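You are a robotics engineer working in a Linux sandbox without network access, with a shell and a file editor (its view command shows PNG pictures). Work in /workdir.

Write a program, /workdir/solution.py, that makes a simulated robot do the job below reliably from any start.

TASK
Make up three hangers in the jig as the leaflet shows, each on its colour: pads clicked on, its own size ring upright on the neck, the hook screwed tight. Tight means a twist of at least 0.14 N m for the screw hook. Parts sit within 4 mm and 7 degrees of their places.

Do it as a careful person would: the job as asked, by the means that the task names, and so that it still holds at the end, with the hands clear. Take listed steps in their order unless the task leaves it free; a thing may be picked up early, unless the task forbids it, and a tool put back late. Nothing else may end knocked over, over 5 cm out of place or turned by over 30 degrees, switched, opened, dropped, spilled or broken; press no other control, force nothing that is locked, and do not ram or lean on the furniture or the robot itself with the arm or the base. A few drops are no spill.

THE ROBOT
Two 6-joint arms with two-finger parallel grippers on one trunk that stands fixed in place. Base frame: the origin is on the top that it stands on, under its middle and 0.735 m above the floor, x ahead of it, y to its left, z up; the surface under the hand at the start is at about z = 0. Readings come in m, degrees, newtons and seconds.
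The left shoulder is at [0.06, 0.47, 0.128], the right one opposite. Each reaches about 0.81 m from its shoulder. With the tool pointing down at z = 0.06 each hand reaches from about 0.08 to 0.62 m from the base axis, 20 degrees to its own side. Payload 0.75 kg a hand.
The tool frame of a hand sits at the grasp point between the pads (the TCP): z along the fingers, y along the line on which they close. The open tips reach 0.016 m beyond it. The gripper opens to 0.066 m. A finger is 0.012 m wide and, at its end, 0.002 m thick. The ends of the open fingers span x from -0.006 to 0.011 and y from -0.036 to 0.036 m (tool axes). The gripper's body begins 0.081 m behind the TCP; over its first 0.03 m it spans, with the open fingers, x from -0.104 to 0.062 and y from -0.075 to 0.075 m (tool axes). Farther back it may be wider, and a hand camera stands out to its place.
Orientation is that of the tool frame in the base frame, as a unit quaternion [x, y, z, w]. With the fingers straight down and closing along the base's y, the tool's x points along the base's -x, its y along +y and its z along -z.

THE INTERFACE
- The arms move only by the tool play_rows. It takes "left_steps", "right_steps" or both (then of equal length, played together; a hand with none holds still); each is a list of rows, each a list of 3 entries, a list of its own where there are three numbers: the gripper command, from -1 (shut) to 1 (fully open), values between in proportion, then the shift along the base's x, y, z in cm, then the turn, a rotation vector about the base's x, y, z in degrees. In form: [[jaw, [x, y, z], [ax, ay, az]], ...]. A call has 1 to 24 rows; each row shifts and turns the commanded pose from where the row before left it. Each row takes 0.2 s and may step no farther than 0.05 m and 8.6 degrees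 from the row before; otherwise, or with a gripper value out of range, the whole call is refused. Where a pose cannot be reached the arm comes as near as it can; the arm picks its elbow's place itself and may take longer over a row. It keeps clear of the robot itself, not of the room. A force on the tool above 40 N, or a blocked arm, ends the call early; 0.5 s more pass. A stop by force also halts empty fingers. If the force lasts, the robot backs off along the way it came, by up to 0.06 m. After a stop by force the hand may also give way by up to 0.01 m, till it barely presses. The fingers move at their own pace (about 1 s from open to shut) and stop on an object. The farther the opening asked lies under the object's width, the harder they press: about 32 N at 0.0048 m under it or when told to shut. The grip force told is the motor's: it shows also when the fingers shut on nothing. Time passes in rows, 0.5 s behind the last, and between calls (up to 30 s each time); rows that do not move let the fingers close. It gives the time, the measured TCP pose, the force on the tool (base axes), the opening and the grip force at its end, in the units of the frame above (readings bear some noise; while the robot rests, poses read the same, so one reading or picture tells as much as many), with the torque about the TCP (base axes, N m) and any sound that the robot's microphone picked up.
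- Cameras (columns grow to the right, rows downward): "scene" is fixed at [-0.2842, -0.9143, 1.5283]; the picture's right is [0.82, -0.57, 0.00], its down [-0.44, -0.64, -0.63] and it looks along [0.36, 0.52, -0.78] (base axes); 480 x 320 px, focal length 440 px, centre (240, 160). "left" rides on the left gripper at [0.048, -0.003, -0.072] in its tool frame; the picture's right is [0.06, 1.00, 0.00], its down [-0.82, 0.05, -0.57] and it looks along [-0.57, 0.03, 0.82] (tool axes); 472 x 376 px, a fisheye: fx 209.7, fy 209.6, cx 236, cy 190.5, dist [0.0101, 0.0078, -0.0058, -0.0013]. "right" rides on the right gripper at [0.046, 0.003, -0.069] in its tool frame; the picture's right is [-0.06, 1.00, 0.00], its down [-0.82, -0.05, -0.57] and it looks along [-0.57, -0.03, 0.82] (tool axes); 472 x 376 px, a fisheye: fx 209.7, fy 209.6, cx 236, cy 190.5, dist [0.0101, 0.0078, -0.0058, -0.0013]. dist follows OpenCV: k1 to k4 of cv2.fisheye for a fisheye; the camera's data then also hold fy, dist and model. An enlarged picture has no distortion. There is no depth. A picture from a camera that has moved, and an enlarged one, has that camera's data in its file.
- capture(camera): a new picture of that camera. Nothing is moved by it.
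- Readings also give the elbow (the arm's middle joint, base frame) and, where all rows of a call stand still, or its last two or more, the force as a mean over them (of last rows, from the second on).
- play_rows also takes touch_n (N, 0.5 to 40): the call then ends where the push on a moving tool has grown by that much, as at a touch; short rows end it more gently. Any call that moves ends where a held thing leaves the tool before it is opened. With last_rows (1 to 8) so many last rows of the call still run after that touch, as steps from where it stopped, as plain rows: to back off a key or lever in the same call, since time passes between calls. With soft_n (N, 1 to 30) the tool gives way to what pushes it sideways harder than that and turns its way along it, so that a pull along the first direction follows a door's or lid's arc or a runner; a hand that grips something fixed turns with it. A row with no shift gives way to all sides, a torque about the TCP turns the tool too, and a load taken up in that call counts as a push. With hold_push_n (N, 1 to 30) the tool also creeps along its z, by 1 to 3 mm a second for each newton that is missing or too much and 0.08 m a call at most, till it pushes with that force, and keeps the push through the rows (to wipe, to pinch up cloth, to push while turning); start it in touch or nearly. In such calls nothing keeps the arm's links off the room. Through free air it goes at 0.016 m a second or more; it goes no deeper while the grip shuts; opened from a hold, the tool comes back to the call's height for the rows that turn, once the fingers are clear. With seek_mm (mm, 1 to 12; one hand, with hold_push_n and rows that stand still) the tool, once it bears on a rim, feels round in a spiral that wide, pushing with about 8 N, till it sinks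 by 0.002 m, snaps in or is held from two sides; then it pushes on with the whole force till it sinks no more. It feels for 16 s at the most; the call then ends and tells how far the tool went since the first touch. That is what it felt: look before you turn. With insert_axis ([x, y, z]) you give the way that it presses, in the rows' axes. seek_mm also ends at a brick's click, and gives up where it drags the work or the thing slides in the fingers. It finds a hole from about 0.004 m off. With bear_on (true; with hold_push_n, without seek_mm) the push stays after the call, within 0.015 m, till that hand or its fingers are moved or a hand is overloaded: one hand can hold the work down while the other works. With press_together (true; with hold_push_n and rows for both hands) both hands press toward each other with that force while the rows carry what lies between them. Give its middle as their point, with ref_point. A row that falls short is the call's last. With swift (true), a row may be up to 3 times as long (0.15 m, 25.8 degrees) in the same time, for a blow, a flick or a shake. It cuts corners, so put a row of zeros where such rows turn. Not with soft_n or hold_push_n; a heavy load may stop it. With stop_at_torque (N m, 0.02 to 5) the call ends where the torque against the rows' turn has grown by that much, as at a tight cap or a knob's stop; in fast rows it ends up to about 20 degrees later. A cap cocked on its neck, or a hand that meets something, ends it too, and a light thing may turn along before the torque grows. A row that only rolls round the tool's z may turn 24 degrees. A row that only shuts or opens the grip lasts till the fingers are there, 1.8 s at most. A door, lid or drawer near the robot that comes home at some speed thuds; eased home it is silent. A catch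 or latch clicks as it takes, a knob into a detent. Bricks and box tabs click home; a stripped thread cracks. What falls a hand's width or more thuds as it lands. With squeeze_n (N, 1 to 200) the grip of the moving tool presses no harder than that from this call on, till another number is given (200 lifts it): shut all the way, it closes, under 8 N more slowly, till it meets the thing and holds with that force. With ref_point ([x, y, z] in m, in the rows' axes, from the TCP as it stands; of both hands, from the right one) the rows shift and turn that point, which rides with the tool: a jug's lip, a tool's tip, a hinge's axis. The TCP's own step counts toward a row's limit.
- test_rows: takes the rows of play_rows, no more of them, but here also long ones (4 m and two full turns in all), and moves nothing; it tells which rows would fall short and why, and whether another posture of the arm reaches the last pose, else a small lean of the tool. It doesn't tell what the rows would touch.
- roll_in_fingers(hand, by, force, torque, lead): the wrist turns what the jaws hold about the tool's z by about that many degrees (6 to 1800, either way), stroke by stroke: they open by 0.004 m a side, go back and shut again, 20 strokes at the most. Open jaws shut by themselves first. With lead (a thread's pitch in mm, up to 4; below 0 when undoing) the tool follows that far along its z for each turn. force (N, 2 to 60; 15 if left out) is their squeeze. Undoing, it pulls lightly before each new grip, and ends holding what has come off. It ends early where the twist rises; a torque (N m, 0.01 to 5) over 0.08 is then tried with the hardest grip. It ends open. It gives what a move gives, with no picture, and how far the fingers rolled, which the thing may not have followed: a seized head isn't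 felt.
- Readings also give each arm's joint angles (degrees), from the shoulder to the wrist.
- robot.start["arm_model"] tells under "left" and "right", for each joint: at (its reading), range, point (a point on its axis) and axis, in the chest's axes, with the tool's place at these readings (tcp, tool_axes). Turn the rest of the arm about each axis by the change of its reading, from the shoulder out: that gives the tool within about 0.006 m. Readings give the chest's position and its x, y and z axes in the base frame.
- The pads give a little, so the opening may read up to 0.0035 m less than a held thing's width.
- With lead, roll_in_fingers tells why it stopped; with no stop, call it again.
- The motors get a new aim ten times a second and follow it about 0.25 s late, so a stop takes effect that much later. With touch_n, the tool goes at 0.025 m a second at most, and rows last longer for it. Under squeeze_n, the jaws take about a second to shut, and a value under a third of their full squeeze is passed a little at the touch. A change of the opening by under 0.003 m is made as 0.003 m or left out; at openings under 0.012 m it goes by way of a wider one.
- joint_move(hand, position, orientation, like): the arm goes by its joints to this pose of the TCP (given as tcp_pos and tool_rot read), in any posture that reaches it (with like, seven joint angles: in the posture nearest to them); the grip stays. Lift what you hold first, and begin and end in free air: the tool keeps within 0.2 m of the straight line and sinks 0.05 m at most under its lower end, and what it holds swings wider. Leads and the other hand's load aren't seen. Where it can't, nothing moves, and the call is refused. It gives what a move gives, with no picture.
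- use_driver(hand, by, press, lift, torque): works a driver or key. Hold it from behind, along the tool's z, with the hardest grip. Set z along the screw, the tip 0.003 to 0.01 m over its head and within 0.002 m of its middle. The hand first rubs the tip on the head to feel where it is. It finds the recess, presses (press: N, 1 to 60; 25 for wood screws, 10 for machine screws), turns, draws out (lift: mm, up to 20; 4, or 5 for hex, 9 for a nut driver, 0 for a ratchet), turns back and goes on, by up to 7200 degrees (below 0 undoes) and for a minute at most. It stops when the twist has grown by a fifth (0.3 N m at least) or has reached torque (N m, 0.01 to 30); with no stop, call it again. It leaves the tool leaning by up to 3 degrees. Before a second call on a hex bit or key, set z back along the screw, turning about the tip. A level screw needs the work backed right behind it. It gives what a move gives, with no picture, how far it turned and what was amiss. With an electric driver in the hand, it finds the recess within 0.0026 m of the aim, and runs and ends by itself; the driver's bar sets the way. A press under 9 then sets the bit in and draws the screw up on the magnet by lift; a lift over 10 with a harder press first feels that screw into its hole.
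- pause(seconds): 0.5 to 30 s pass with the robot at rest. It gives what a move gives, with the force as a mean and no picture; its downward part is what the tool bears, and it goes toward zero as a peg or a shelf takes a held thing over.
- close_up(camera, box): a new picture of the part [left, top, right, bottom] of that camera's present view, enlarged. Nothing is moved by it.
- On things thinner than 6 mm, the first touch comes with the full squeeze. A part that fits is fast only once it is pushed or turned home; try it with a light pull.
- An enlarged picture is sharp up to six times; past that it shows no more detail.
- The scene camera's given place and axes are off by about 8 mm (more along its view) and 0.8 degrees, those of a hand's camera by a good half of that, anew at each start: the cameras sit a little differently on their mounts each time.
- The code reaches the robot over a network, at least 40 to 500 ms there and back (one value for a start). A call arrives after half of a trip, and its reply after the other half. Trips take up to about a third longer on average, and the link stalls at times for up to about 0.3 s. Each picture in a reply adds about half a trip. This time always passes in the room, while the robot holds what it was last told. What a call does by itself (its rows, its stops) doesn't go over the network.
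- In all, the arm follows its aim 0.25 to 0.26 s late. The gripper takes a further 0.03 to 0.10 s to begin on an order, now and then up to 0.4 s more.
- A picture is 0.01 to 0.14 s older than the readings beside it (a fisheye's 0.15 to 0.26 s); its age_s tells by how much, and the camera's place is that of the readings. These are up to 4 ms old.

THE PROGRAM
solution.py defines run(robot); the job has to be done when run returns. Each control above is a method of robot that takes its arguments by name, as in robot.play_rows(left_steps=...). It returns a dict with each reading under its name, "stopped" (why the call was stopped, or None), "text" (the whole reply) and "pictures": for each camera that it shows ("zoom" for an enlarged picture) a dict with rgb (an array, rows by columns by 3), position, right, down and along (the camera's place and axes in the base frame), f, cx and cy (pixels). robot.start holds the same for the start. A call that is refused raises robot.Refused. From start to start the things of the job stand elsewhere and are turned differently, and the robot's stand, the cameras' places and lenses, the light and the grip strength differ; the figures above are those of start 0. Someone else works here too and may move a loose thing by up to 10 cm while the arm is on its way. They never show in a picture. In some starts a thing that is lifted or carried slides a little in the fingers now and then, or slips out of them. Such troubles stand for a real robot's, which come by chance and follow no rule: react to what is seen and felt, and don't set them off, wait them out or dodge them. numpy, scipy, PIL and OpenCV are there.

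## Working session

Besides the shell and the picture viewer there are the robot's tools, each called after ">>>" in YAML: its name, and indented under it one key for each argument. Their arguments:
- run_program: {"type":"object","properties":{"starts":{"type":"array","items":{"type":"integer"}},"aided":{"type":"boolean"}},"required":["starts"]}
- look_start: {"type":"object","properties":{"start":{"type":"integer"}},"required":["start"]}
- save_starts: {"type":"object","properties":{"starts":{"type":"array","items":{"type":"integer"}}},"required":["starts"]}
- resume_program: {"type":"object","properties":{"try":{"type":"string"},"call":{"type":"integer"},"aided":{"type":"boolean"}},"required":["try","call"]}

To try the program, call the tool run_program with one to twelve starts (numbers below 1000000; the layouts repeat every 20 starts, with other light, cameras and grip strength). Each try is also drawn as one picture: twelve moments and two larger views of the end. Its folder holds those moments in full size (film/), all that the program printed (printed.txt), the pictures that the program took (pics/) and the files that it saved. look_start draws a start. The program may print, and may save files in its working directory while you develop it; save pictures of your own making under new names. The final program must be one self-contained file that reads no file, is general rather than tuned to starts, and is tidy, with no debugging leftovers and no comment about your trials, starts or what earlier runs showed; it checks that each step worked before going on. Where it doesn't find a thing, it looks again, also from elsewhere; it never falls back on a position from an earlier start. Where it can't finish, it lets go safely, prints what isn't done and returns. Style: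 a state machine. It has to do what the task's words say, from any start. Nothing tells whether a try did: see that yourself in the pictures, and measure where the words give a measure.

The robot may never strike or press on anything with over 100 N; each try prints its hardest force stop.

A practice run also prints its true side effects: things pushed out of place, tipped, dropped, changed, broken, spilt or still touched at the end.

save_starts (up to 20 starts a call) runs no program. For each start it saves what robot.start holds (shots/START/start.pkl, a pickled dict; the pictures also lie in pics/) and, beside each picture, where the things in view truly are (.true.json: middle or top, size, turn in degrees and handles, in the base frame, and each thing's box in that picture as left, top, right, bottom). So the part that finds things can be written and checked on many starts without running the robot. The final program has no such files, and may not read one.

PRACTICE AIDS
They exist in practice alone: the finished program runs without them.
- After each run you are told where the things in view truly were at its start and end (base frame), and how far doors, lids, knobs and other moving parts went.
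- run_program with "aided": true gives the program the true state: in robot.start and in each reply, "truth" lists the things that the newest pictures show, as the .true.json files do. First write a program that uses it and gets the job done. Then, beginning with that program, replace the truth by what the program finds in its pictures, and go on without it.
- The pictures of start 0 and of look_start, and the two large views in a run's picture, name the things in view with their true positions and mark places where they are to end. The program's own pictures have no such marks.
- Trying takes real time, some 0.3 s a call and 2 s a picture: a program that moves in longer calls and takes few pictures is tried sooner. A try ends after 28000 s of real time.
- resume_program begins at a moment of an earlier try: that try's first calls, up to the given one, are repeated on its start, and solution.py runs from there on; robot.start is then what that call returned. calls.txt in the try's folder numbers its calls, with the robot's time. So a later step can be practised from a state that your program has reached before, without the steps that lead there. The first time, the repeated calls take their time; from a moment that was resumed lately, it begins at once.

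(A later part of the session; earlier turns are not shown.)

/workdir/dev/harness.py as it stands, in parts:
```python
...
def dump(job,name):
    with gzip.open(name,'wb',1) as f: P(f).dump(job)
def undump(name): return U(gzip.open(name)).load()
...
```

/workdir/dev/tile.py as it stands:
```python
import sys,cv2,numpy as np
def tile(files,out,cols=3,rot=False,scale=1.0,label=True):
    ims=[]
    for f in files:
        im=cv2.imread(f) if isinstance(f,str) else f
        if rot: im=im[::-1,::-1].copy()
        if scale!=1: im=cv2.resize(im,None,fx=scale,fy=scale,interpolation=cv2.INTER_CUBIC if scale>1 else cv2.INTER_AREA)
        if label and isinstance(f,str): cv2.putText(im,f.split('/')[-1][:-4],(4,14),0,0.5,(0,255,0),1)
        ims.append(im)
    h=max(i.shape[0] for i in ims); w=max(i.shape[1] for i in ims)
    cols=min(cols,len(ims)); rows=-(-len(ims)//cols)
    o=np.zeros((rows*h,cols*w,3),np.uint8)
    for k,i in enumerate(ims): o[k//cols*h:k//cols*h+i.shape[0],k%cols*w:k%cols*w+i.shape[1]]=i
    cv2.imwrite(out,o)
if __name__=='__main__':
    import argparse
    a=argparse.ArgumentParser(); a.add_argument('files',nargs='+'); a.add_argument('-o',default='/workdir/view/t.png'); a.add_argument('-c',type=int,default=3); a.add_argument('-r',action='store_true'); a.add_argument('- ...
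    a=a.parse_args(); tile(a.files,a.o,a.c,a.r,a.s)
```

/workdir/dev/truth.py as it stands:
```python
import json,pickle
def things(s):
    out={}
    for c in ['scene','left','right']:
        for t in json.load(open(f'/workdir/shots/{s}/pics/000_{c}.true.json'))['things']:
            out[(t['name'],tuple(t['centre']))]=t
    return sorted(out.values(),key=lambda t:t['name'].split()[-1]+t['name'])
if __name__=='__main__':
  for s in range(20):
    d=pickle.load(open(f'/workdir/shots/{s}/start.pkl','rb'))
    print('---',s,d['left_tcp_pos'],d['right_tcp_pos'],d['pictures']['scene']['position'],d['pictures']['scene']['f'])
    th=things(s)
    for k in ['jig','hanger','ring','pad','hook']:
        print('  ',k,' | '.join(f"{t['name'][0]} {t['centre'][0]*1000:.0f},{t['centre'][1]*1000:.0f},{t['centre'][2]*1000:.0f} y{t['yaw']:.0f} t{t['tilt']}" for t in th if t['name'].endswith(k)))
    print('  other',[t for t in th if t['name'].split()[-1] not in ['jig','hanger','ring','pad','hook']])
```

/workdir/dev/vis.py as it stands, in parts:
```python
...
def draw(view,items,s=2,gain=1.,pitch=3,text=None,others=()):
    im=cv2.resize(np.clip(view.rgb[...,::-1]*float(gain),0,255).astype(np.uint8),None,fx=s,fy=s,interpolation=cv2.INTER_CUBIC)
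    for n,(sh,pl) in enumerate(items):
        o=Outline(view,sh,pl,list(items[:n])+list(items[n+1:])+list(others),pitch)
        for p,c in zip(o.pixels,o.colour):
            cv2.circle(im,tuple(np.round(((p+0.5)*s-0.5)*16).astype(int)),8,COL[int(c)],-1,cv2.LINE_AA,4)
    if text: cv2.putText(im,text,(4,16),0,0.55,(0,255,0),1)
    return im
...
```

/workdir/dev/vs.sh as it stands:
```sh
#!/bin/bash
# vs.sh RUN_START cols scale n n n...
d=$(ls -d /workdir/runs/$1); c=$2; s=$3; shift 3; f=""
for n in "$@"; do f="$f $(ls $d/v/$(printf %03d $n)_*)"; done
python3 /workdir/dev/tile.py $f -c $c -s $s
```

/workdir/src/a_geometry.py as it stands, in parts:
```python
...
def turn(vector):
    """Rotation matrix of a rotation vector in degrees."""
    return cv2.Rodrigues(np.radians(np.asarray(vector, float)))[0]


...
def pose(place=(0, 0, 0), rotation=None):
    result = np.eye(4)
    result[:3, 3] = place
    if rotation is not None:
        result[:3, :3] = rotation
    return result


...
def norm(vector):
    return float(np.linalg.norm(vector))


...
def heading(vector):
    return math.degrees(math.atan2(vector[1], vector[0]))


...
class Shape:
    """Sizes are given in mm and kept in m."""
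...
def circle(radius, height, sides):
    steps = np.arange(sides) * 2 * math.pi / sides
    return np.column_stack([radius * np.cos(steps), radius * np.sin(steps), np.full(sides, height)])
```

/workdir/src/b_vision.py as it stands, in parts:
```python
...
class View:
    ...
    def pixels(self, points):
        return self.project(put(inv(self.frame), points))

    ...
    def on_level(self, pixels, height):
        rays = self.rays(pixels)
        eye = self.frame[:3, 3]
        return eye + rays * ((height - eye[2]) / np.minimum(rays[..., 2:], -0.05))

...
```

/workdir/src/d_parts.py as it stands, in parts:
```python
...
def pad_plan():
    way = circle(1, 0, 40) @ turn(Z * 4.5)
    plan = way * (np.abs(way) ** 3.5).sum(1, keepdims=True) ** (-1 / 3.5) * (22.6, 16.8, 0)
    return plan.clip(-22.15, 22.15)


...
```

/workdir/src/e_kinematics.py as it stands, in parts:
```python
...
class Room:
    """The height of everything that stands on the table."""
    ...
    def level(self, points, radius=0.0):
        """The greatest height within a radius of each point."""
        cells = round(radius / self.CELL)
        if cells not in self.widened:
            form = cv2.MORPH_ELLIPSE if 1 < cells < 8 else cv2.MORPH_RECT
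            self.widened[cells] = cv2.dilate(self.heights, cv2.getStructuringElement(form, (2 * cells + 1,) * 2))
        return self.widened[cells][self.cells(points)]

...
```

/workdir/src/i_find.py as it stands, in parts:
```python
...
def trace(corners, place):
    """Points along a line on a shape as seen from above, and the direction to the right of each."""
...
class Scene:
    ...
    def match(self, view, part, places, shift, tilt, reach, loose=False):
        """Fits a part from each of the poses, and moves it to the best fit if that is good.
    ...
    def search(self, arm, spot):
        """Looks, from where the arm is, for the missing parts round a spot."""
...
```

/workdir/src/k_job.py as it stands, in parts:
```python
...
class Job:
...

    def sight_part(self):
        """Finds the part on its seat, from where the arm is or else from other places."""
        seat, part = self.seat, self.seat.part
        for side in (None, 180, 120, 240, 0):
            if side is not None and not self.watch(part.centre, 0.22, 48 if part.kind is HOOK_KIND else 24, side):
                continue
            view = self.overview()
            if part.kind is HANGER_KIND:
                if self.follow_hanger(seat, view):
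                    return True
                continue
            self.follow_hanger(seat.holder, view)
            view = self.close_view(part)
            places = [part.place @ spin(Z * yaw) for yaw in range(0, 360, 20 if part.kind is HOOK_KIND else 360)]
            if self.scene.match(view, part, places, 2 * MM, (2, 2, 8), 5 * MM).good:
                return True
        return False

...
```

```bash
cd /workdir/runs; sed -n '/choose/,$p' 032_start9/trace.txt | grep -v -e ' grasp$' -e ' carry$' -e ' approach$' -e ' insert$' -e ' choose$' | cut -c1-130 | awk '/shift/{s=s" | "$0; next}{if(s){gsub(/ +/," ",s); gsub(/shift/,"",s); print "   S"s; s=""} print}' | sed 's/  */ /g' | head -190
```

```text
 > blue hanger left cost 0.6 final from [ -0. 215. 44.] lean 10 cpu 0
 v30 hanger ok 0.90/146 at [ 0.3 215.2 45. ] tilt 0 moved 0.9/0
 v31 hanger ok 0.87/190 at [ 1.1 213.4 78.7] tilt 1 moved 1.2/1
 v32 hanger ok 0.85/185 at [80.3 0.8 92.1] tilt 1 moved 1.2/1
 peck [0.5 0.3 1.2] [-0.6, 1.0, 12.1] 0.0115
272 t349 check
 v33 follow True [80.5 -0.9 31. ] lean 0.1
 > red hanger left cost 0.4 final from [ 50. 424. 39.] lean 3 cpu 0
 v34 hanger ok 0.90/147 at [ 49.1 422.5 41.1] tilt 3 moved 2.7/1
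 v35 hanger ok 0.94/129 at [ 50.4 422.4 74.8] tilt 3 moved 1.7/1
 v36 hanger ok 0.82/119 at [-0.4 0.4 91.3] tilt 4 moved 5.4/4
 peck [ 0.9 -0.5 -0.6] [0.5, -0.2, 7.7] 0.0115
288 t371 check
 v37 follow True [ 0.5 0.4 31. ] lean 0.1
 > yellow hanger left cost 0.4 final from [ 98. 310. 42.] lean 3 cpu 0
 v38 hanger ok 0.94/143 at [ 97. 310.6 42.1] tilt 4 moved 1.4/1
 v39 hanger ok 0.90/131 at [ 98.6 309.8 74.2] tilt 5 moved 2.5/2
 v40 hanger ok 0.83/127 at [-77.9 -5.2 92.1] tilt 3 moved 5.3/3
 peck [ 2.1 -2.5 4.4] [0.4, 0.9, 16.2] 0.0115
304 t392 check
 v41 follow True [-80. 0.3 31. ] lean 0.1
 > a pad of the blue hanger left cost 4.2 final from [ -77. -249. 21.] lean 40 cpu 0
 v42 pad ok 0.77/96 at [ -77.7 -247.7 21.8] tilt 4 moved 1.2/4
 v43 pad ok 0.72/64 at [ -78.3 -250.5 53.6] tilt 4 moved 1.6/1
 v44 pad ok 0.70/64 at [ 80.5 111.8 85.1] tilt 0 moved 0.3/0
 v45 follow True [80.3 -0.1 31. ] lean 0.2
 peck [ 1.8 -0.6 3.5] [-3.1, 3.5, 9.8] 0.0331
 S | [ 81.9 111.7 54.3] [-7.4, 6.9, 15.3]
326 t425 check
 v46 follow True [80.3 -0.1 31. ] lean 0.1
 v47 pad ok 0.86/97 at [ 81.2 113.4 59.7] tilt 4 moved 3.3/4
328 t425 press
 S | [ 82.1 113.6 70.9] [-0.9, 1.2, 4.0] | [ 83.3 113.2 70.7] [1.9, 0.4, 13.9] | [ 84.3 113. 70.8] [-1.3, 1.7, 19.5]
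 ! 335 heard: snap
 S | [ 85.4 113.6 70.2] [-4.7, 4.2, 25.9]
337 t438 check
 v48 follow True [80.2 -1.1 31. ] lean 0.1
 v49 pad ok 0.78/91 at [ 80. 112.2 59.1] tilt 4 moved 2.4/4
 > a pad of the red hanger right cost 4.8 rest [-222. -90. 0.] [ 0 0 30] from [ 11. -365. 21.] lean 0 cpu 0
 v50 pad ok 0.78/97 at [ 10.8 -363.8 21.2] tilt 6 moved 1.7/6
 v51 pad ok 0.66/91 at [ 8.3 -362.8 55.7] tilt 6 moved 2.1/1
351 t458 put_down
 v52 pad ok 0.59/91 at [-223.4 -88.7 39.7] tilt 1 moved 0.5/1
 > a pad of the red hanger left cost 0.4 final from [-222. -90. 10.] lean 0 cpu 0
 v53 pad ok 0.64/94 at [-222.7 -88. 10.4] tilt 6 moved 2.6/6
 v54 pad ok 0.69/85 at [-222.7 -88. 44.7] tilt 6 moved 0.9/1
 v55 pad ok 0.80/84 at [ 0.6 112.9 84.4] tilt 1 moved 0.1/1
 v56 follow True [ 0.2 -0.9 31. ] lean 0.7
 peck [ 1.5 -1.5 7.7] [-3.5, 1.2, 20.0] 0.0331
 peck [ 3.2 -0.8 9. ] [-1.8, 3.6, 20.1] 0.0331
 peck [ 1.4 -0.4 1.7] [-1.0, 1.1, 10.6] 0.0331
 S | [ 2. 114.1 51.7] [-3.6, 2.7, 18.0]
383 t504 check
 v57 follow True [ 0.3 -0.4 31. ] lean 0.5
 v58 pad ok 0.81/94 at [ 1.3 113.5 59.7] tilt 5 moved 3.2/5
385 t504 press
 S | [ 0.6 113.3 71.1] [1.6, -0.3, 2.3] | [ 1.8 113. 70.7] [-2.1, 1.7, 16.2]
 ! 391 heard: snap
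 S | [ 2. 113.4 69.8] [-5.4, 4.9, 24.0]
393 t516 check
 v59 follow True [ 0.4 -0.3 31. ] lean 0.4
 v60 pad ok 0.84/93 at [ 1. 113.6 58.7] tilt 5 moved 2.3/5
 > a pad of the yellow hanger right cost 4.9 rest [-222. -90. 0.] [ 0 0 30] from [ -56. -328. 21.] lean 0 cpu 0
 v61 pad ok 0.79/96 at [ -56.2 -326.8 20.9] tilt 6 moved 1.4/6
 v62 pad ok 0.73/91 at [ -57.4 -325.9 55.6] tilt 5 moved 1.7/2
407 t534 put_down
 v63 pad ok 0.59/90 at [-223.9 -90.3 41.4] tilt 1 moved 1.0/1
 > a pad of the yellow hanger left cost 0.4 final from [-222. -90. 10.] lean 0 cpu 0
 v64 pad ok 0.68/94 at [-223. -88.6 10.5] tilt 6 moved 2.0/6
 v65 pad ok 0.70/84 at [-222.7 -88.9 47.5] tilt 6 moved 0.7/0
 v66 pad ok 0.77/84 at [-81. 113.3 87. ] tilt 1 moved 0.2/1
 v67 follow True [-79.9 -0.8 31. ] lean 0.6
 peck [ 1.8 -1. 7.6] [-2.3, 3.8, 21.5] 0.0331
 peck [ 2.6 -0.8 7.6] [-2.7, 3.4, 22.0] 0.0331
 peck [ 3. -1.8 7.7] [-2.5, 2.5, 19.6] 0.0331
 peck [0.4 0.7 2.5] [-0.9, 1.4, 8.7] 0.0331
 S | [-79. 114.5 52.2] [-1.9, 2.0, 15.2]
442 t584 check
 v68 follow True [-79.9 -0.3 31. ] lean 0.3
 v69 pad ok 0.73/94 at [-79.2 113.8 59.6] tilt 5 moved 3.1/5
444 t584 press
 S | [-79. 112.8 71.1] [0.1, 0.1, 2.4] | [-78.4 112.4 70.6] [-1.2, 2.0, 16.8]
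 ! 450 heard: snap
 S | [-77.8 112.4 69.5] [-4.1, 5.9, 26.7]
452 t596 check
 v70 follow True [-79.6 -1.1 31. ] lean 0.2
 v71 pad ok 0.79/91 at [-79. 113.6 59. ] tilt 5 moved 2.4/5
 > a pad of the blue hanger right cost 1.2 final from [ -57. -433. 17.] lean 6 cpu 0
 v72 pad ok 0.75/80 at [ -56.8 -433. 18.5] tilt 21 moved 1.9/4
 v73 pad ok 0.62/61 at [ -55.4 -432.7 51. ] tilt 22 moved 1.5/4
 v74 pad ok 0.71/62 at [ 78.9 -114.1 84.7] tilt 1 moved 0.2/1
 v75 follow True [80.2 0.2 31. ] lean 0.5
 peck [ 1.3 -0.4 3.3] [-3.8, -3.7, 9.1] 0.0331
 S | [ 82. -114. 54.1] [-3.6, -5.8, 12.5]
475 t624 check
 v76 follow True [80.6 -0.9 31. ] lean 0.5
 v77 pad ok 0.74/80 at [ 81.5 -114.3 60.4] tilt 1 moved 3.7/1
477 t624 press
 S | [ 80.1 -113.6 72.8] [0.3, 1.0, 6.8] | [ 80.9 -113. 72.7] [-0.7, 0.3, 12.9] | [ 82.5 -112.9 73.2] [-2.7, -2.4, 16.7]
 ! 484 heard: snap
 S | [ 84.4 -112.9 72.4] [-3.5, -3.8, 19.0]
486 t640 check
 v78 follow True [80.3 0.4 31. ] lean 0.7
 v79 pad ok 0.67/111 at [ 80.5 -114. 58.9] tilt 4 moved 2.3/4
 > a pad of the red hanger right cost 3.9 final from [-118. -442. 16.] lean 14 cpu 0
 v80 pad ok 0.57/98 at [-117.3 -444.6 10. ] tilt 1 moved 6.6/9
 v81 pad NO 0.27/83 at [-118.9 -442.1 46.2] tilt 5 moved 4.2/6
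 v82 pad ok 0.66/73 at [-118.6 -439. 45.5] tilt 4 moved 10.0/26
 v83 pad ok 0.71/73 at [ -0.4 -114.5 85.3] tilt 2 moved 0.3/1
 v84 follow True [ 0.4 -0. 31. ] lean 0.5
 peck [ 3. 3.4 12.9] [-0.8, -1.2, 17.7] 0.0299
 peck [ 3.2 4.3 13.7] [0.7, -0.1, 17.3] 0.0295
 ! 507 stopped in row 3 (right hand): the held thing left the tool; the commanded pose is now the measured one
 peck [ 0.6 2.4 12.3] [-3.5, -5.9, 17.3] 0.0274
 TROUBLE the pad is not in the fingers
insert: the pad is not in the fingers
510 t668 recover
512 t672 survey
 v85 hook ok 0.49/312 at [ 146. -125.4 18.9] tilt 96 moved 8.7/14
 v86 pad NO 0.12/95 at [-183.3 350. 12. ] tilt 7 moved 3.3/3
 v87 pad NO 0.12/97 at [-185.5 352.8 15.2] tilt 20 moved 7.6/20
 v88 pad NO 0.12/97 at [-183. 346.2 12.8] tilt 10 moved 3.3/10
 v89 pad NO 0.30/84 at [-186.9 369.3 59.7] tilt 44 moved 8.9/9
 v90 pad NO 0.34/92 at [-179. 353.9 17.8] tilt 18 moved 4.3/6
 v91 pad NO 0.34/90 at [-177.3 364.7 20.6] tilt 20 moved 3.9/14
 v92 pad NO 0.32/96 at [-167.1 345.9 28.4] tilt 91 moved 23.0/118
 v93 pad NO 0.18/87 at [-178.4 326.1 16.7] tilt 28 moved 5.0/0
 v94 pad ok 0.52/108 at [-193.2 379.2 18.5] tilt 105 moved 32.1/131
 > a pad of the red hanger right cost 4.1 final from [ 142. -263. 23.] lean 3 cpu 0
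 v95 pad ok 0.73/98 at [ 143.4 -263.1 21.3] tilt 6 moved 2.1/13
 v96 pad ok 0.72/99 at [ 142.6 -262.2 54.7] tilt 5 moved 1.1/2
 v97 pad ok 0.68/98 at [ 0.4 -114.5 86.8] tilt 1 moved 0.4/0
 v98 follow True [ 0.1 -0.6 31. ] lean 0.3
 peck [ 1.9 10.3 24.5] [-1.2, 0.7, 22.1] 0.0331
 ! 606 heard: snap
 peck [ 1.1 9.1 19. ] [0.2, 2.9, 20.3] 0.0331
 peck [ 1.8 5. 19. ] [-3.5, -3.5, 20.4] 0.0331
 peck [ 4.7 3.6 19.5] [-6.0, -9.6, 18.3] 0.0331
 peck [ 2.7 0.7 17. ] [-3.4, -5.4, 21.0] 0.0331
 peck [ 2.5 1.5 16.7] [-2.7, -5.7, 22.2] 0.0331
 v99 pad ok 0.51/102 at [ -1.5 -117. 82.3] tilt 3 moved 4.5/3
 v100 follow True [ 0.6 0. 31. ] lean 1.6
 peck [ 1. -1.6 20. ] [-8.4, -14.4, 23.3] 0.0331
 peck [ 3. 2.6 20. ] [-4.1, -6.2, 25.7] 0.0331
 peck [ 1.9 2. 19.1] [-4.6, -6.0, 25.3] 0.0331
 peck [ 1.7 2.5 19.1] [-4.1, -5.1, 23.8] 0.0331
 peck [ 1.6 1.4 18.8] [-4.8, -7.3, 25.4] 0.0331
 peck [ 3.2 1.4 18.9] [-5.3, -7.7, 25.5] 0.0331
 v101 pad ok 0.61/100 at [ 0.9 -114.9 79.5] tilt 5 moved 2.4/4
 v102 follow True [ 0.8 0.5 31. ] lean 0.5
 peck [ 1.7 2.3 20.2] [-4.5, -8.0, 25.3] 0.0331
 peck [ 0.2 1.6 19.3] [-3.8, -5.5, 24.9] 0.0331
 peck [ 0.9 1.2 19.4] [-6.6, -9.9, 23.5] 0.0331
 peck [ 0.5 2.8 18.7] [-4.8, -7.3, 24.0] 0.0331
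 peck [ 0.7 3. 18.4] [-4.7, -6.3, 24.5] 0.0331
 peck [ 0.2 1.7 18.1] [-5.5, -8.6, 24.1] 0.0328
 v103 pad ok 0.63/97 at [ 0.9 -115.2 80.7] tilt 4 moved 2.6/4
 v104 follow True [ 1.2 0.8 31. ] lean 0.6
 peck [ 0.2 2.3 15.2] [-2.7, -3.8, 21.6] 0.0324
 peck [-0.1 1.6 15. ] [-2.6, -3.3, 20.7] 0.032
 peck [ 0.4 1.9 14.7] [-5.1, -5.2, 22.2] 0.032
 peck [-0.1 4.2 14.4] [-2.1, -4.2, 20.7] 0.032
 peck [-0.4 1.4 14. ] [-1.2, -1.2, 18.3] 0.032
 peck [-0.1 2.4 13.9] [-3.0, -2.8, 19.7] 0.032
 v105 pad ok 0.55/88 at [ 1. -116.6 85.3] tilt 1 moved 7.6/2
 v106 follow True [ 1.3 0.3 31. ] lean 0.7
 peck [ 0.1 1. 20.4] [-5.0, -7.3, 27.0] 0.032
 peck [ 0.3 2.5 20.2] [-5.0, -7.1, 25.7] 0.032
 peck [-0.2 1.8 19.9] [-4.4, -3.7, 25.4] 0.032
 peck [ 0.5 1.3 20. ] [-4.6, -7.4, 26.4] 0.032
 peck [ 0.3 1.9 19.8] [-4.2, -5.7, 25.9] 0.032
 peck [ 0.4 2.1 19.9] [-7.2, -10.0, 25.1] 0.032
 v107 pad ok 0.65/94 at [ 1.3 -114.8 80. ] tilt 3 moved 0.8/3
 v108 follow True [ 0.8 0.9 31. ] lean 0.3
 peck [ 0.6 1.4 20.7] [-5.3, -8.4, 26.3] 0.032
 peck [-0.2 0.9 20.6] [-5.0, -6.4, 22.9] 0.032
 peck [ 0. 1.3 20.5] [-7.0, -9.0, 24.1] 0.032
 peck [ 0.1 0.7 20.4] [-9.6, -13.0, 20.2] 0.032
 peck [ 0.8 2.7 20.5] [-6.5, -9.3, 24.7] 0.032
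 peck [ 0.5 1.3 20.3] [-4.8, -6.3, 24.8] 0.032
 TROUBLE the pad does not enter
insert: the pad does not enter
719 t927 recover
719 t927 unload
 ! 721 stopped in row 1 (right hand): the force on the tool changed by as much as was asked; the commanded pose now lies on the
723 t933 survey
 v109 pad ok 0.71/78 at [ -46.5 -202.6 29.1] tilt 10 moved 9.5/10
 > a pad of the red hanger right cost 0.6 final from [ -47. -203. 29.] lean 6 cpu 0
 v110 pad ok 0.80/92 at [ -48.2 -200.6 29. ] tilt 12 moved 1.4/22
 v111 pad NO 0.33/95 at [ -49.8 -200.7 63.2] tilt 15 moved 0.7/3
```

```bash
cd /workdir; cat > dev/tv.py <<'E'
"""compact trace: tv.py RUN START [from-regex [lines]]"""
import sys,re
t=open(f'/workdir/runs/{int(sys.argv[1]):03d}_start{sys.argv[2]}/trace.txt').read()
if len(sys.argv)>3:
    m=re.search(sys.argv[3],t); t=t[t.rfind('\n',0,m.start())+1:]
out=[]
for l in t.splitlines():
    l=re.sub(r'\s+',' ',l).replace('[ ','[').replace(' ]',']').replace('. ',' ').replace('.]',']').strip()
    if re.match(r'\d+ t\d+ (grasp|carry|approach|insert|choose)$',l) or re.match(r'[a-z_]+: ',l): continue
    k=l.split()[0]
    if k=='peck': m=re.match(r'peck (\[.*?\]) \[.*, (.*?)\] (.*)',l); l='peck %sF%.0f'%(m[1],float(m[2]))
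    if k=='shift': m=re.match(r'shift \[.* (.*?)\] \[.*, (.*?)\]',l); l='shift z%sF%.0f'%(m[1],float(m[2]))
    if k in('peck','shift','twist') and out and out[-1].startswith(k): out[-1]+=l[len(k):]; continue
    l=re.sub(r'follow True \[.*?\]','follow',l).replace(' ok ',' ').replace('moved ','m').replace('tilt ','t').replace(' at ',' ')
    if k[0]=='v' and out and not out[-1].startswith('>'): out[-1]+='; '+l; continue
    out.append(l[:200])
print('\n'.join(out[:int(sys.argv[4]) if len(sys.argv)>4 else None]))
E
dev/vs.sh 032_start9 4 0.8 53 72 73 80 81 82 83 94; python3 dev/tv.py 32 0 'ring of' 90 | cut -c1-420
```

```text
> ring of the blue hanger right cost 3.3 final from [-8 -431 13] lean 10 cpu 0
439 t603 read_ring; v101 ring 0.85/210 [-5.6 -428.9 13.9] t35 m2.9/4
letters 1
> ring of the blue hanger right cost 3.4 final from [-6 -429 14] lean 14 cpu 0
bearings False 0.0; v102 ring 0.92/251 [-6.6 -429 13.8] t35 m1.1/3; v103 ring 0.88/199 [-5.2 -429.4 48.7] t34 m1.2/3; v104 ring 0.72/200 [81 4 141.1] t0 m0.4/2; v105 follow False [80.2 0.9 31] lean 0.4
peck [2.5 1.1 15.8]F7 [3.8 2 15.7]F10 [0.6 0.5 8.7]F3
467 t643 check; v106 follow False [80.2 0.9 31] lean 0.4; v107 ring 0.74/200 [81.6 0.1 109.9] t1 m1.4/1
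> ring of the red hanger right cost 5.3 final from [-183 -139 13] lean 18 cpu 0
v108 ring 0.69/137 [-183.8 -139.5 13.2] t90 m1.1/0; v109 ring 0.82/177 [-183.3 -140.9 46.6] t90 m0.9/2; v110 ring 0.85/177 [4.8 -0.8 141.5] t1 m0.5/1; v111 follow lean 0.2
peck [-0.4 -1.1 7.5]F2
486 t670 check; v112 follow lean 0.2; v113 ring 0.83/117 [0.4 1.5 110.2] t1 m1.0/1
> ring of the yellow hanger right cost 1.9 final from [34 -239 18] lean 30 cpu 0
488 t670 read_ring; v114 ring 0.94/237 [34.1 -237.3 18.7] t0 m1.9/1
letters 1
> ring of the yellow hanger right cost 1.9 final from [34 -237 19] lean 30 cpu 0
v115 ring 0.89/229 [34.4 -237.5 18.5] t0 m0.5/1; v116 ring 0.81/169 [34.7 -238.4 52.3] t0 m0.6/0; v117 ring 0.89/168 [-80.9 0 141.8] t0 m0.3/0; v118 follow lean 0.2
peck [0.5 -0.6 7.7]F3
509 t702 check; v119 follow lean 0.7; v120 ring 0.81/181 [-79.4 0.9 109.5] t0 m1.6/3
> hook of the blue hanger right cost 8.5 final from [104 -388 18] lean 42 cpu 1
v121 hook 0.51/157 [105.9 -386.5 18.2] t96 m1.9/2; v122 hook 0.47/260 [105.6 -385 52.1] t96 m1.8/2; v123 hook 0.53/258 [80.6 -0.2 179.9] t1 m0.9/1; v124 follow lean 3.2
peck [5.3 -2.5 11.9]F8 [4.9 -1.9 11.8]F7 [4.2 -0.7 11.9]F6 [3.9 0.1 11.9]F6 [5.6 -0.9 11.8]F7 [5.1 -1.2 11.7]F8; v125 hook 0.54/262 [88.1 -0.1 173.2] t3 m0.3/1; v126 follow lean 0.2 [-0.3 0 5.9]F5
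547 t757 check; v127 follow lean 2.4; v128 hook NO 0.41/284 [80.4 0.6 148.8] t0 m4.3/2; v129 follow lean 0.2; v130 hook 0.56/254 [78.9 1.1 150.1] t0 m1.8/1
553 t764 screw; v131 follow lean 0.2
twist -26>161 False 0.005 -24>163 False 0.0048 -22>166 False 0.0052 -20>168 False 0.005 -18>169 False 0.0048 -17>169 False 0.0049 -17>169 False 0.0046 -16>169 False 0.0046 -17>169 False 0.0047 -17>169 False 0.0048 -16>169 False 0.0049
! 627 stopped in row 10 (left hand): the torque grew by the amount asked; the commanded pose is now the measured one
twist -17>165 True 0.0056
636 t961 check; v132 follow lean 0.2; v133 hook 0.61/308 [80.3 0.2 143.2] t0 m1.0/6
> hook of the red hanger right cost 5.8 final from [105 -388 18] lean 33 cpu 0
v134 hook NO 0.00/212 [114.9 -387.3 18.1] t97 m12.5/10
641 t965 survey; v135 hook NO 0.31/268 [170.9 -408.6 6.8] t94 m2.8/11; v136 hook NO 0.08/290 [141.3 -426.8 15] t105 m3.8/3; v137 hook NO 0.24/283 [161.5 -408.8 14.8] t105 m6.5/4; v138 hook NO 0.33/269 [170.5 -408.7 10] t98 m4.5/12; v139 hook NO 0.08/291 [141.4 -425.2 14.9] t105 m2.6/5; v140 hook NO 0.24/277 [161.9 -408.3 14.6] t106 m7.1/8; v141 hook 0.45/227 [139.3 -97.3 18.1] t97 m3.3/10
> hook of the red hanger right cost 7.8 final from [104 -388 18] lean 33 cpu 0
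v142 hook NO 0.01/277 [113.7 -388.8 18.1] t97 m9.7/3
663 t990 survey; v143 hook NO 0.30/270 [171 -408.8 6.4] t94 m3.0/11; v144 hook NO 0.10/292 [142.2 -423.6 14.9] t105 m2.4/4; v145 hook NO 0.23/277 [161.1 -408.5 14.6] t106 m7.0/7; v146 hook NO 0.28/285 [170.5 -408.6 11.1] t97 m4.5/6; v147 hook NO 0.06/292 [141.7 -425.1 15] t104 m1.5/3; v148 hook NO 0.31/282 [172.1 -408.7 4] t97 m9.1/8; v149 hook NO 0.36/263 [169.3 -408.2 10] t95 m4.3/11; v150 hook NO 0.04/297 [139.3 -
bearings False 0.0
bearings False 0.0; v154 hook NO 0.17/291 [159.6 -411.2 14.6] t106 m3.4/6; v155 hook NO 0.06/304 [133 -431.2 14.4] t103 m2.5/5; v156 hook NO 0.04/291 [186.3 -426.6 9] t92 m5.3/4; v157 hook NO 0.21/295 [159.6 -410.3 14.6] t106 m4.6/11; v158 hook NO 0.03/296 [183.9 -426.3 8.9] t93 m9.0/11; v159 hook NO 0.09/276 [139.5 -425.3 15] t105 m4.9/9; v160 hook NO 0.31/273 [169.5 -408.9 9.6] t96 m3.4/13; v161 hook NO 0.04/283 [1
TROUBLE there is no way to fetch the hook of the red hanger
870 t1260 recover
871 t1263 survey; v164 hook 0.44/311 [139.5 -96.5 17.7] t97 m1.9/14; v165 hook NO 0.12/244 [159.4 -103.8 18.1] t97 m2.4/4; v166 hook NO 0.25/300 [169.6 -407.5 11.8] t99 m6.4/8; v167 hook NO 0.08/273 [141.2 -425.8 15] t105 m3.2/6; v168 hook NO 0.35/297 [171.1 -408.2 2.7] t97 m5.6/9; v169 hook NO 0.40/239 [169.3 -408.2 10.1] t96 m5.3/12; v170 hook NO 0.03/237 [141.8 -424.5 14.9] t105 m4.3/7; v171 hook NO 0.14/197 [161.
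bearings False 0.0
TROUBLE there is no way to fetch the hook of the red hanger
1081 t1595 recover
1082 t1599 survey; v175 hook NO 0.32/297 [140.1 -97.1 18] t97 m2.1/7; v176 hook 0.46/291 [139.7 -97 17.2] t97 m4.8/9; v177 hook NO 0.19/302 [170.5 -408.3 11.9] t96 m5.5/8; v178 hook NO 0.09/287 [142.2 -423.5 15] t105 m2.0/4; v179 hook NO 0.31/286 [170.2 -408.5 7.1] t95 m2.8/12; v180 hook NO 0.40/231 [169.1 -408.3 10.5] t95 m5.5/11; v181 hook NO 0.04/225 [141.7 -425.5 14.9] t105 m4.2/5; v182 hook NO 0.12/196 [161.2 -3
bearings False 0.0
TROUBLE there is no way to fetch the hook of the red hanger
STOP 1292
Not done: hook of the yellow hanger, hook of the red hanger
END t1935 calls 1292 cpu 217 troubles 3
```

View /workdir/view/t.png

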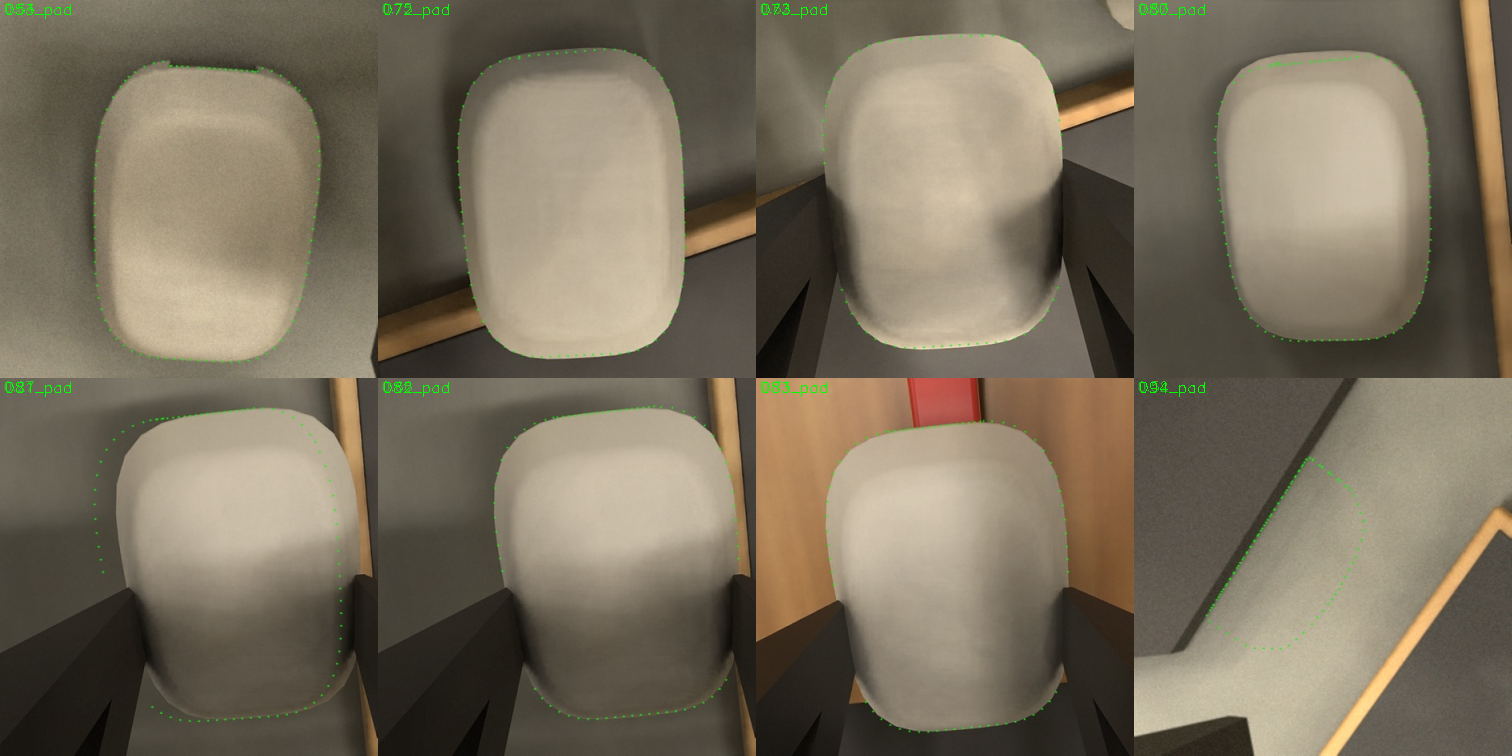

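```bash
cd /workdir/dev; cat > md.py <<'E'
from harness import *
from truth import things
from tile import tile
Scene.match=harness_match=__import__('harness')._match
def cases(pattern,kind,callers=None):
    for f in sorted(glob.glob(f'/workdir/runs/{pattern}/m/*.gz')):
        n=f[-6:-3]; d=f.rsplit('/',2)[0]
        if not os.path.exists(f'{d}/v/{n}_{kind}.jpg'): continue
        view,part,places,a,others,caller=undump(f)
        if callers and caller not in callers: continue
        yield d.split('/')[-1]+':'+n,view,part,places,a,others,caller
def scene_for(others):
    sc=Scene.__new__(Scene); sc.ground=GROUND; sc.parts=list(others); return sc
GROUND=Room([(BENCH,np.eye(4)),(SURROUNDINGS,np.eye(4))])
def true(st):
    th=things(st%20); jig=[t for t in th if 'jig' in t['name']][0]
    for t in th: t['c']=np.array(t['centre'])-[*jig['centre'][:2],0]; t['kind']=t['name'].split()[-1]
    return th
def stno(name): return int(name.split('start')[1].split(':')[0])
E
cat > t29.py <<'E'
from md import *
data=[]
for name,view,part,places,a,others,caller in cases('032*','pad',('approach','examine','sight_part')):
    if stno(name)==9 and int(name[-3:])>79: continue
    sc=scene_for(others); f=sc.match(view,part,places,*a)
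    if f.score<.6: continue
    c=part.centre; t=min([t for t in true(stno(name)) if t['kind']=='pad'],key=lambda t:norm((t['c']-c)[:2]))
    if caller=='sight_part':
        if c[2]>.0595: continue
        z=.0467
    elif norm((t['c']-c)[:2])<.01:
        if t['tilt']>1: continue
        z=float(GROUND.level(c)); z=.011 if z>.005 else 0
    elif c[0]<-.2: z=0
    else: continue
    c=view.on_level(view.pixels(c),z+.01)
    data.append((name,view,pose((*c[:2],z),turn(Z*heading(part.place[:3,0]))),[(o.shape,o.place) for o in others if norm(o.centre-c)<.2],caller))
dump(data,'pads.gz'); print(len(data),[d[4][0] for d in data])
ims=[]
for name,view,place,near,caller in data[::3][:15]:
    f=Fit([view],[(PAD,np.eye(4))],place,np.array([.002,.002,.0002,.1,.1,3]),(12,6,3),near)
    sh=Shape(2); sh.samples=PAD.samples; sh.lumps=PAD.lumps; im=draw(view,[(sh,f.pivot)],1,200/np.percentile(view.rgb,98),text='%s %.2f'%(name[4:],f.share))
    for p in view.pixels(put(f.pivot,(pad_plan()*.8+Z*17.9)*MM)): cv2.circle(im,tuple(np.rint(p).astype(int)),1,(0,0,255),-1)
    ims.append(im)
tile(ims,'/workdir/view/t.png',5,False,.8)
E
python3 t29.py
```

```text
52 ['e', 'e', 'e', 'e', 's', 's', 'a', 'a', 's', 'a', 'e', 'a', 'a', 's', 'a', 's', 'a', 's', 's', 's', 'e', 'e', 'e', 'e', 'a', 's', 'a', 'a', 's', 's', 'a', 's', 'a', 's', 's', 's', 's', 's', 'e', 'e', 'e', 'e', 'e', 'a', 's', 'a', 'a', 's', 'a', 'a', 's', 's']
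```

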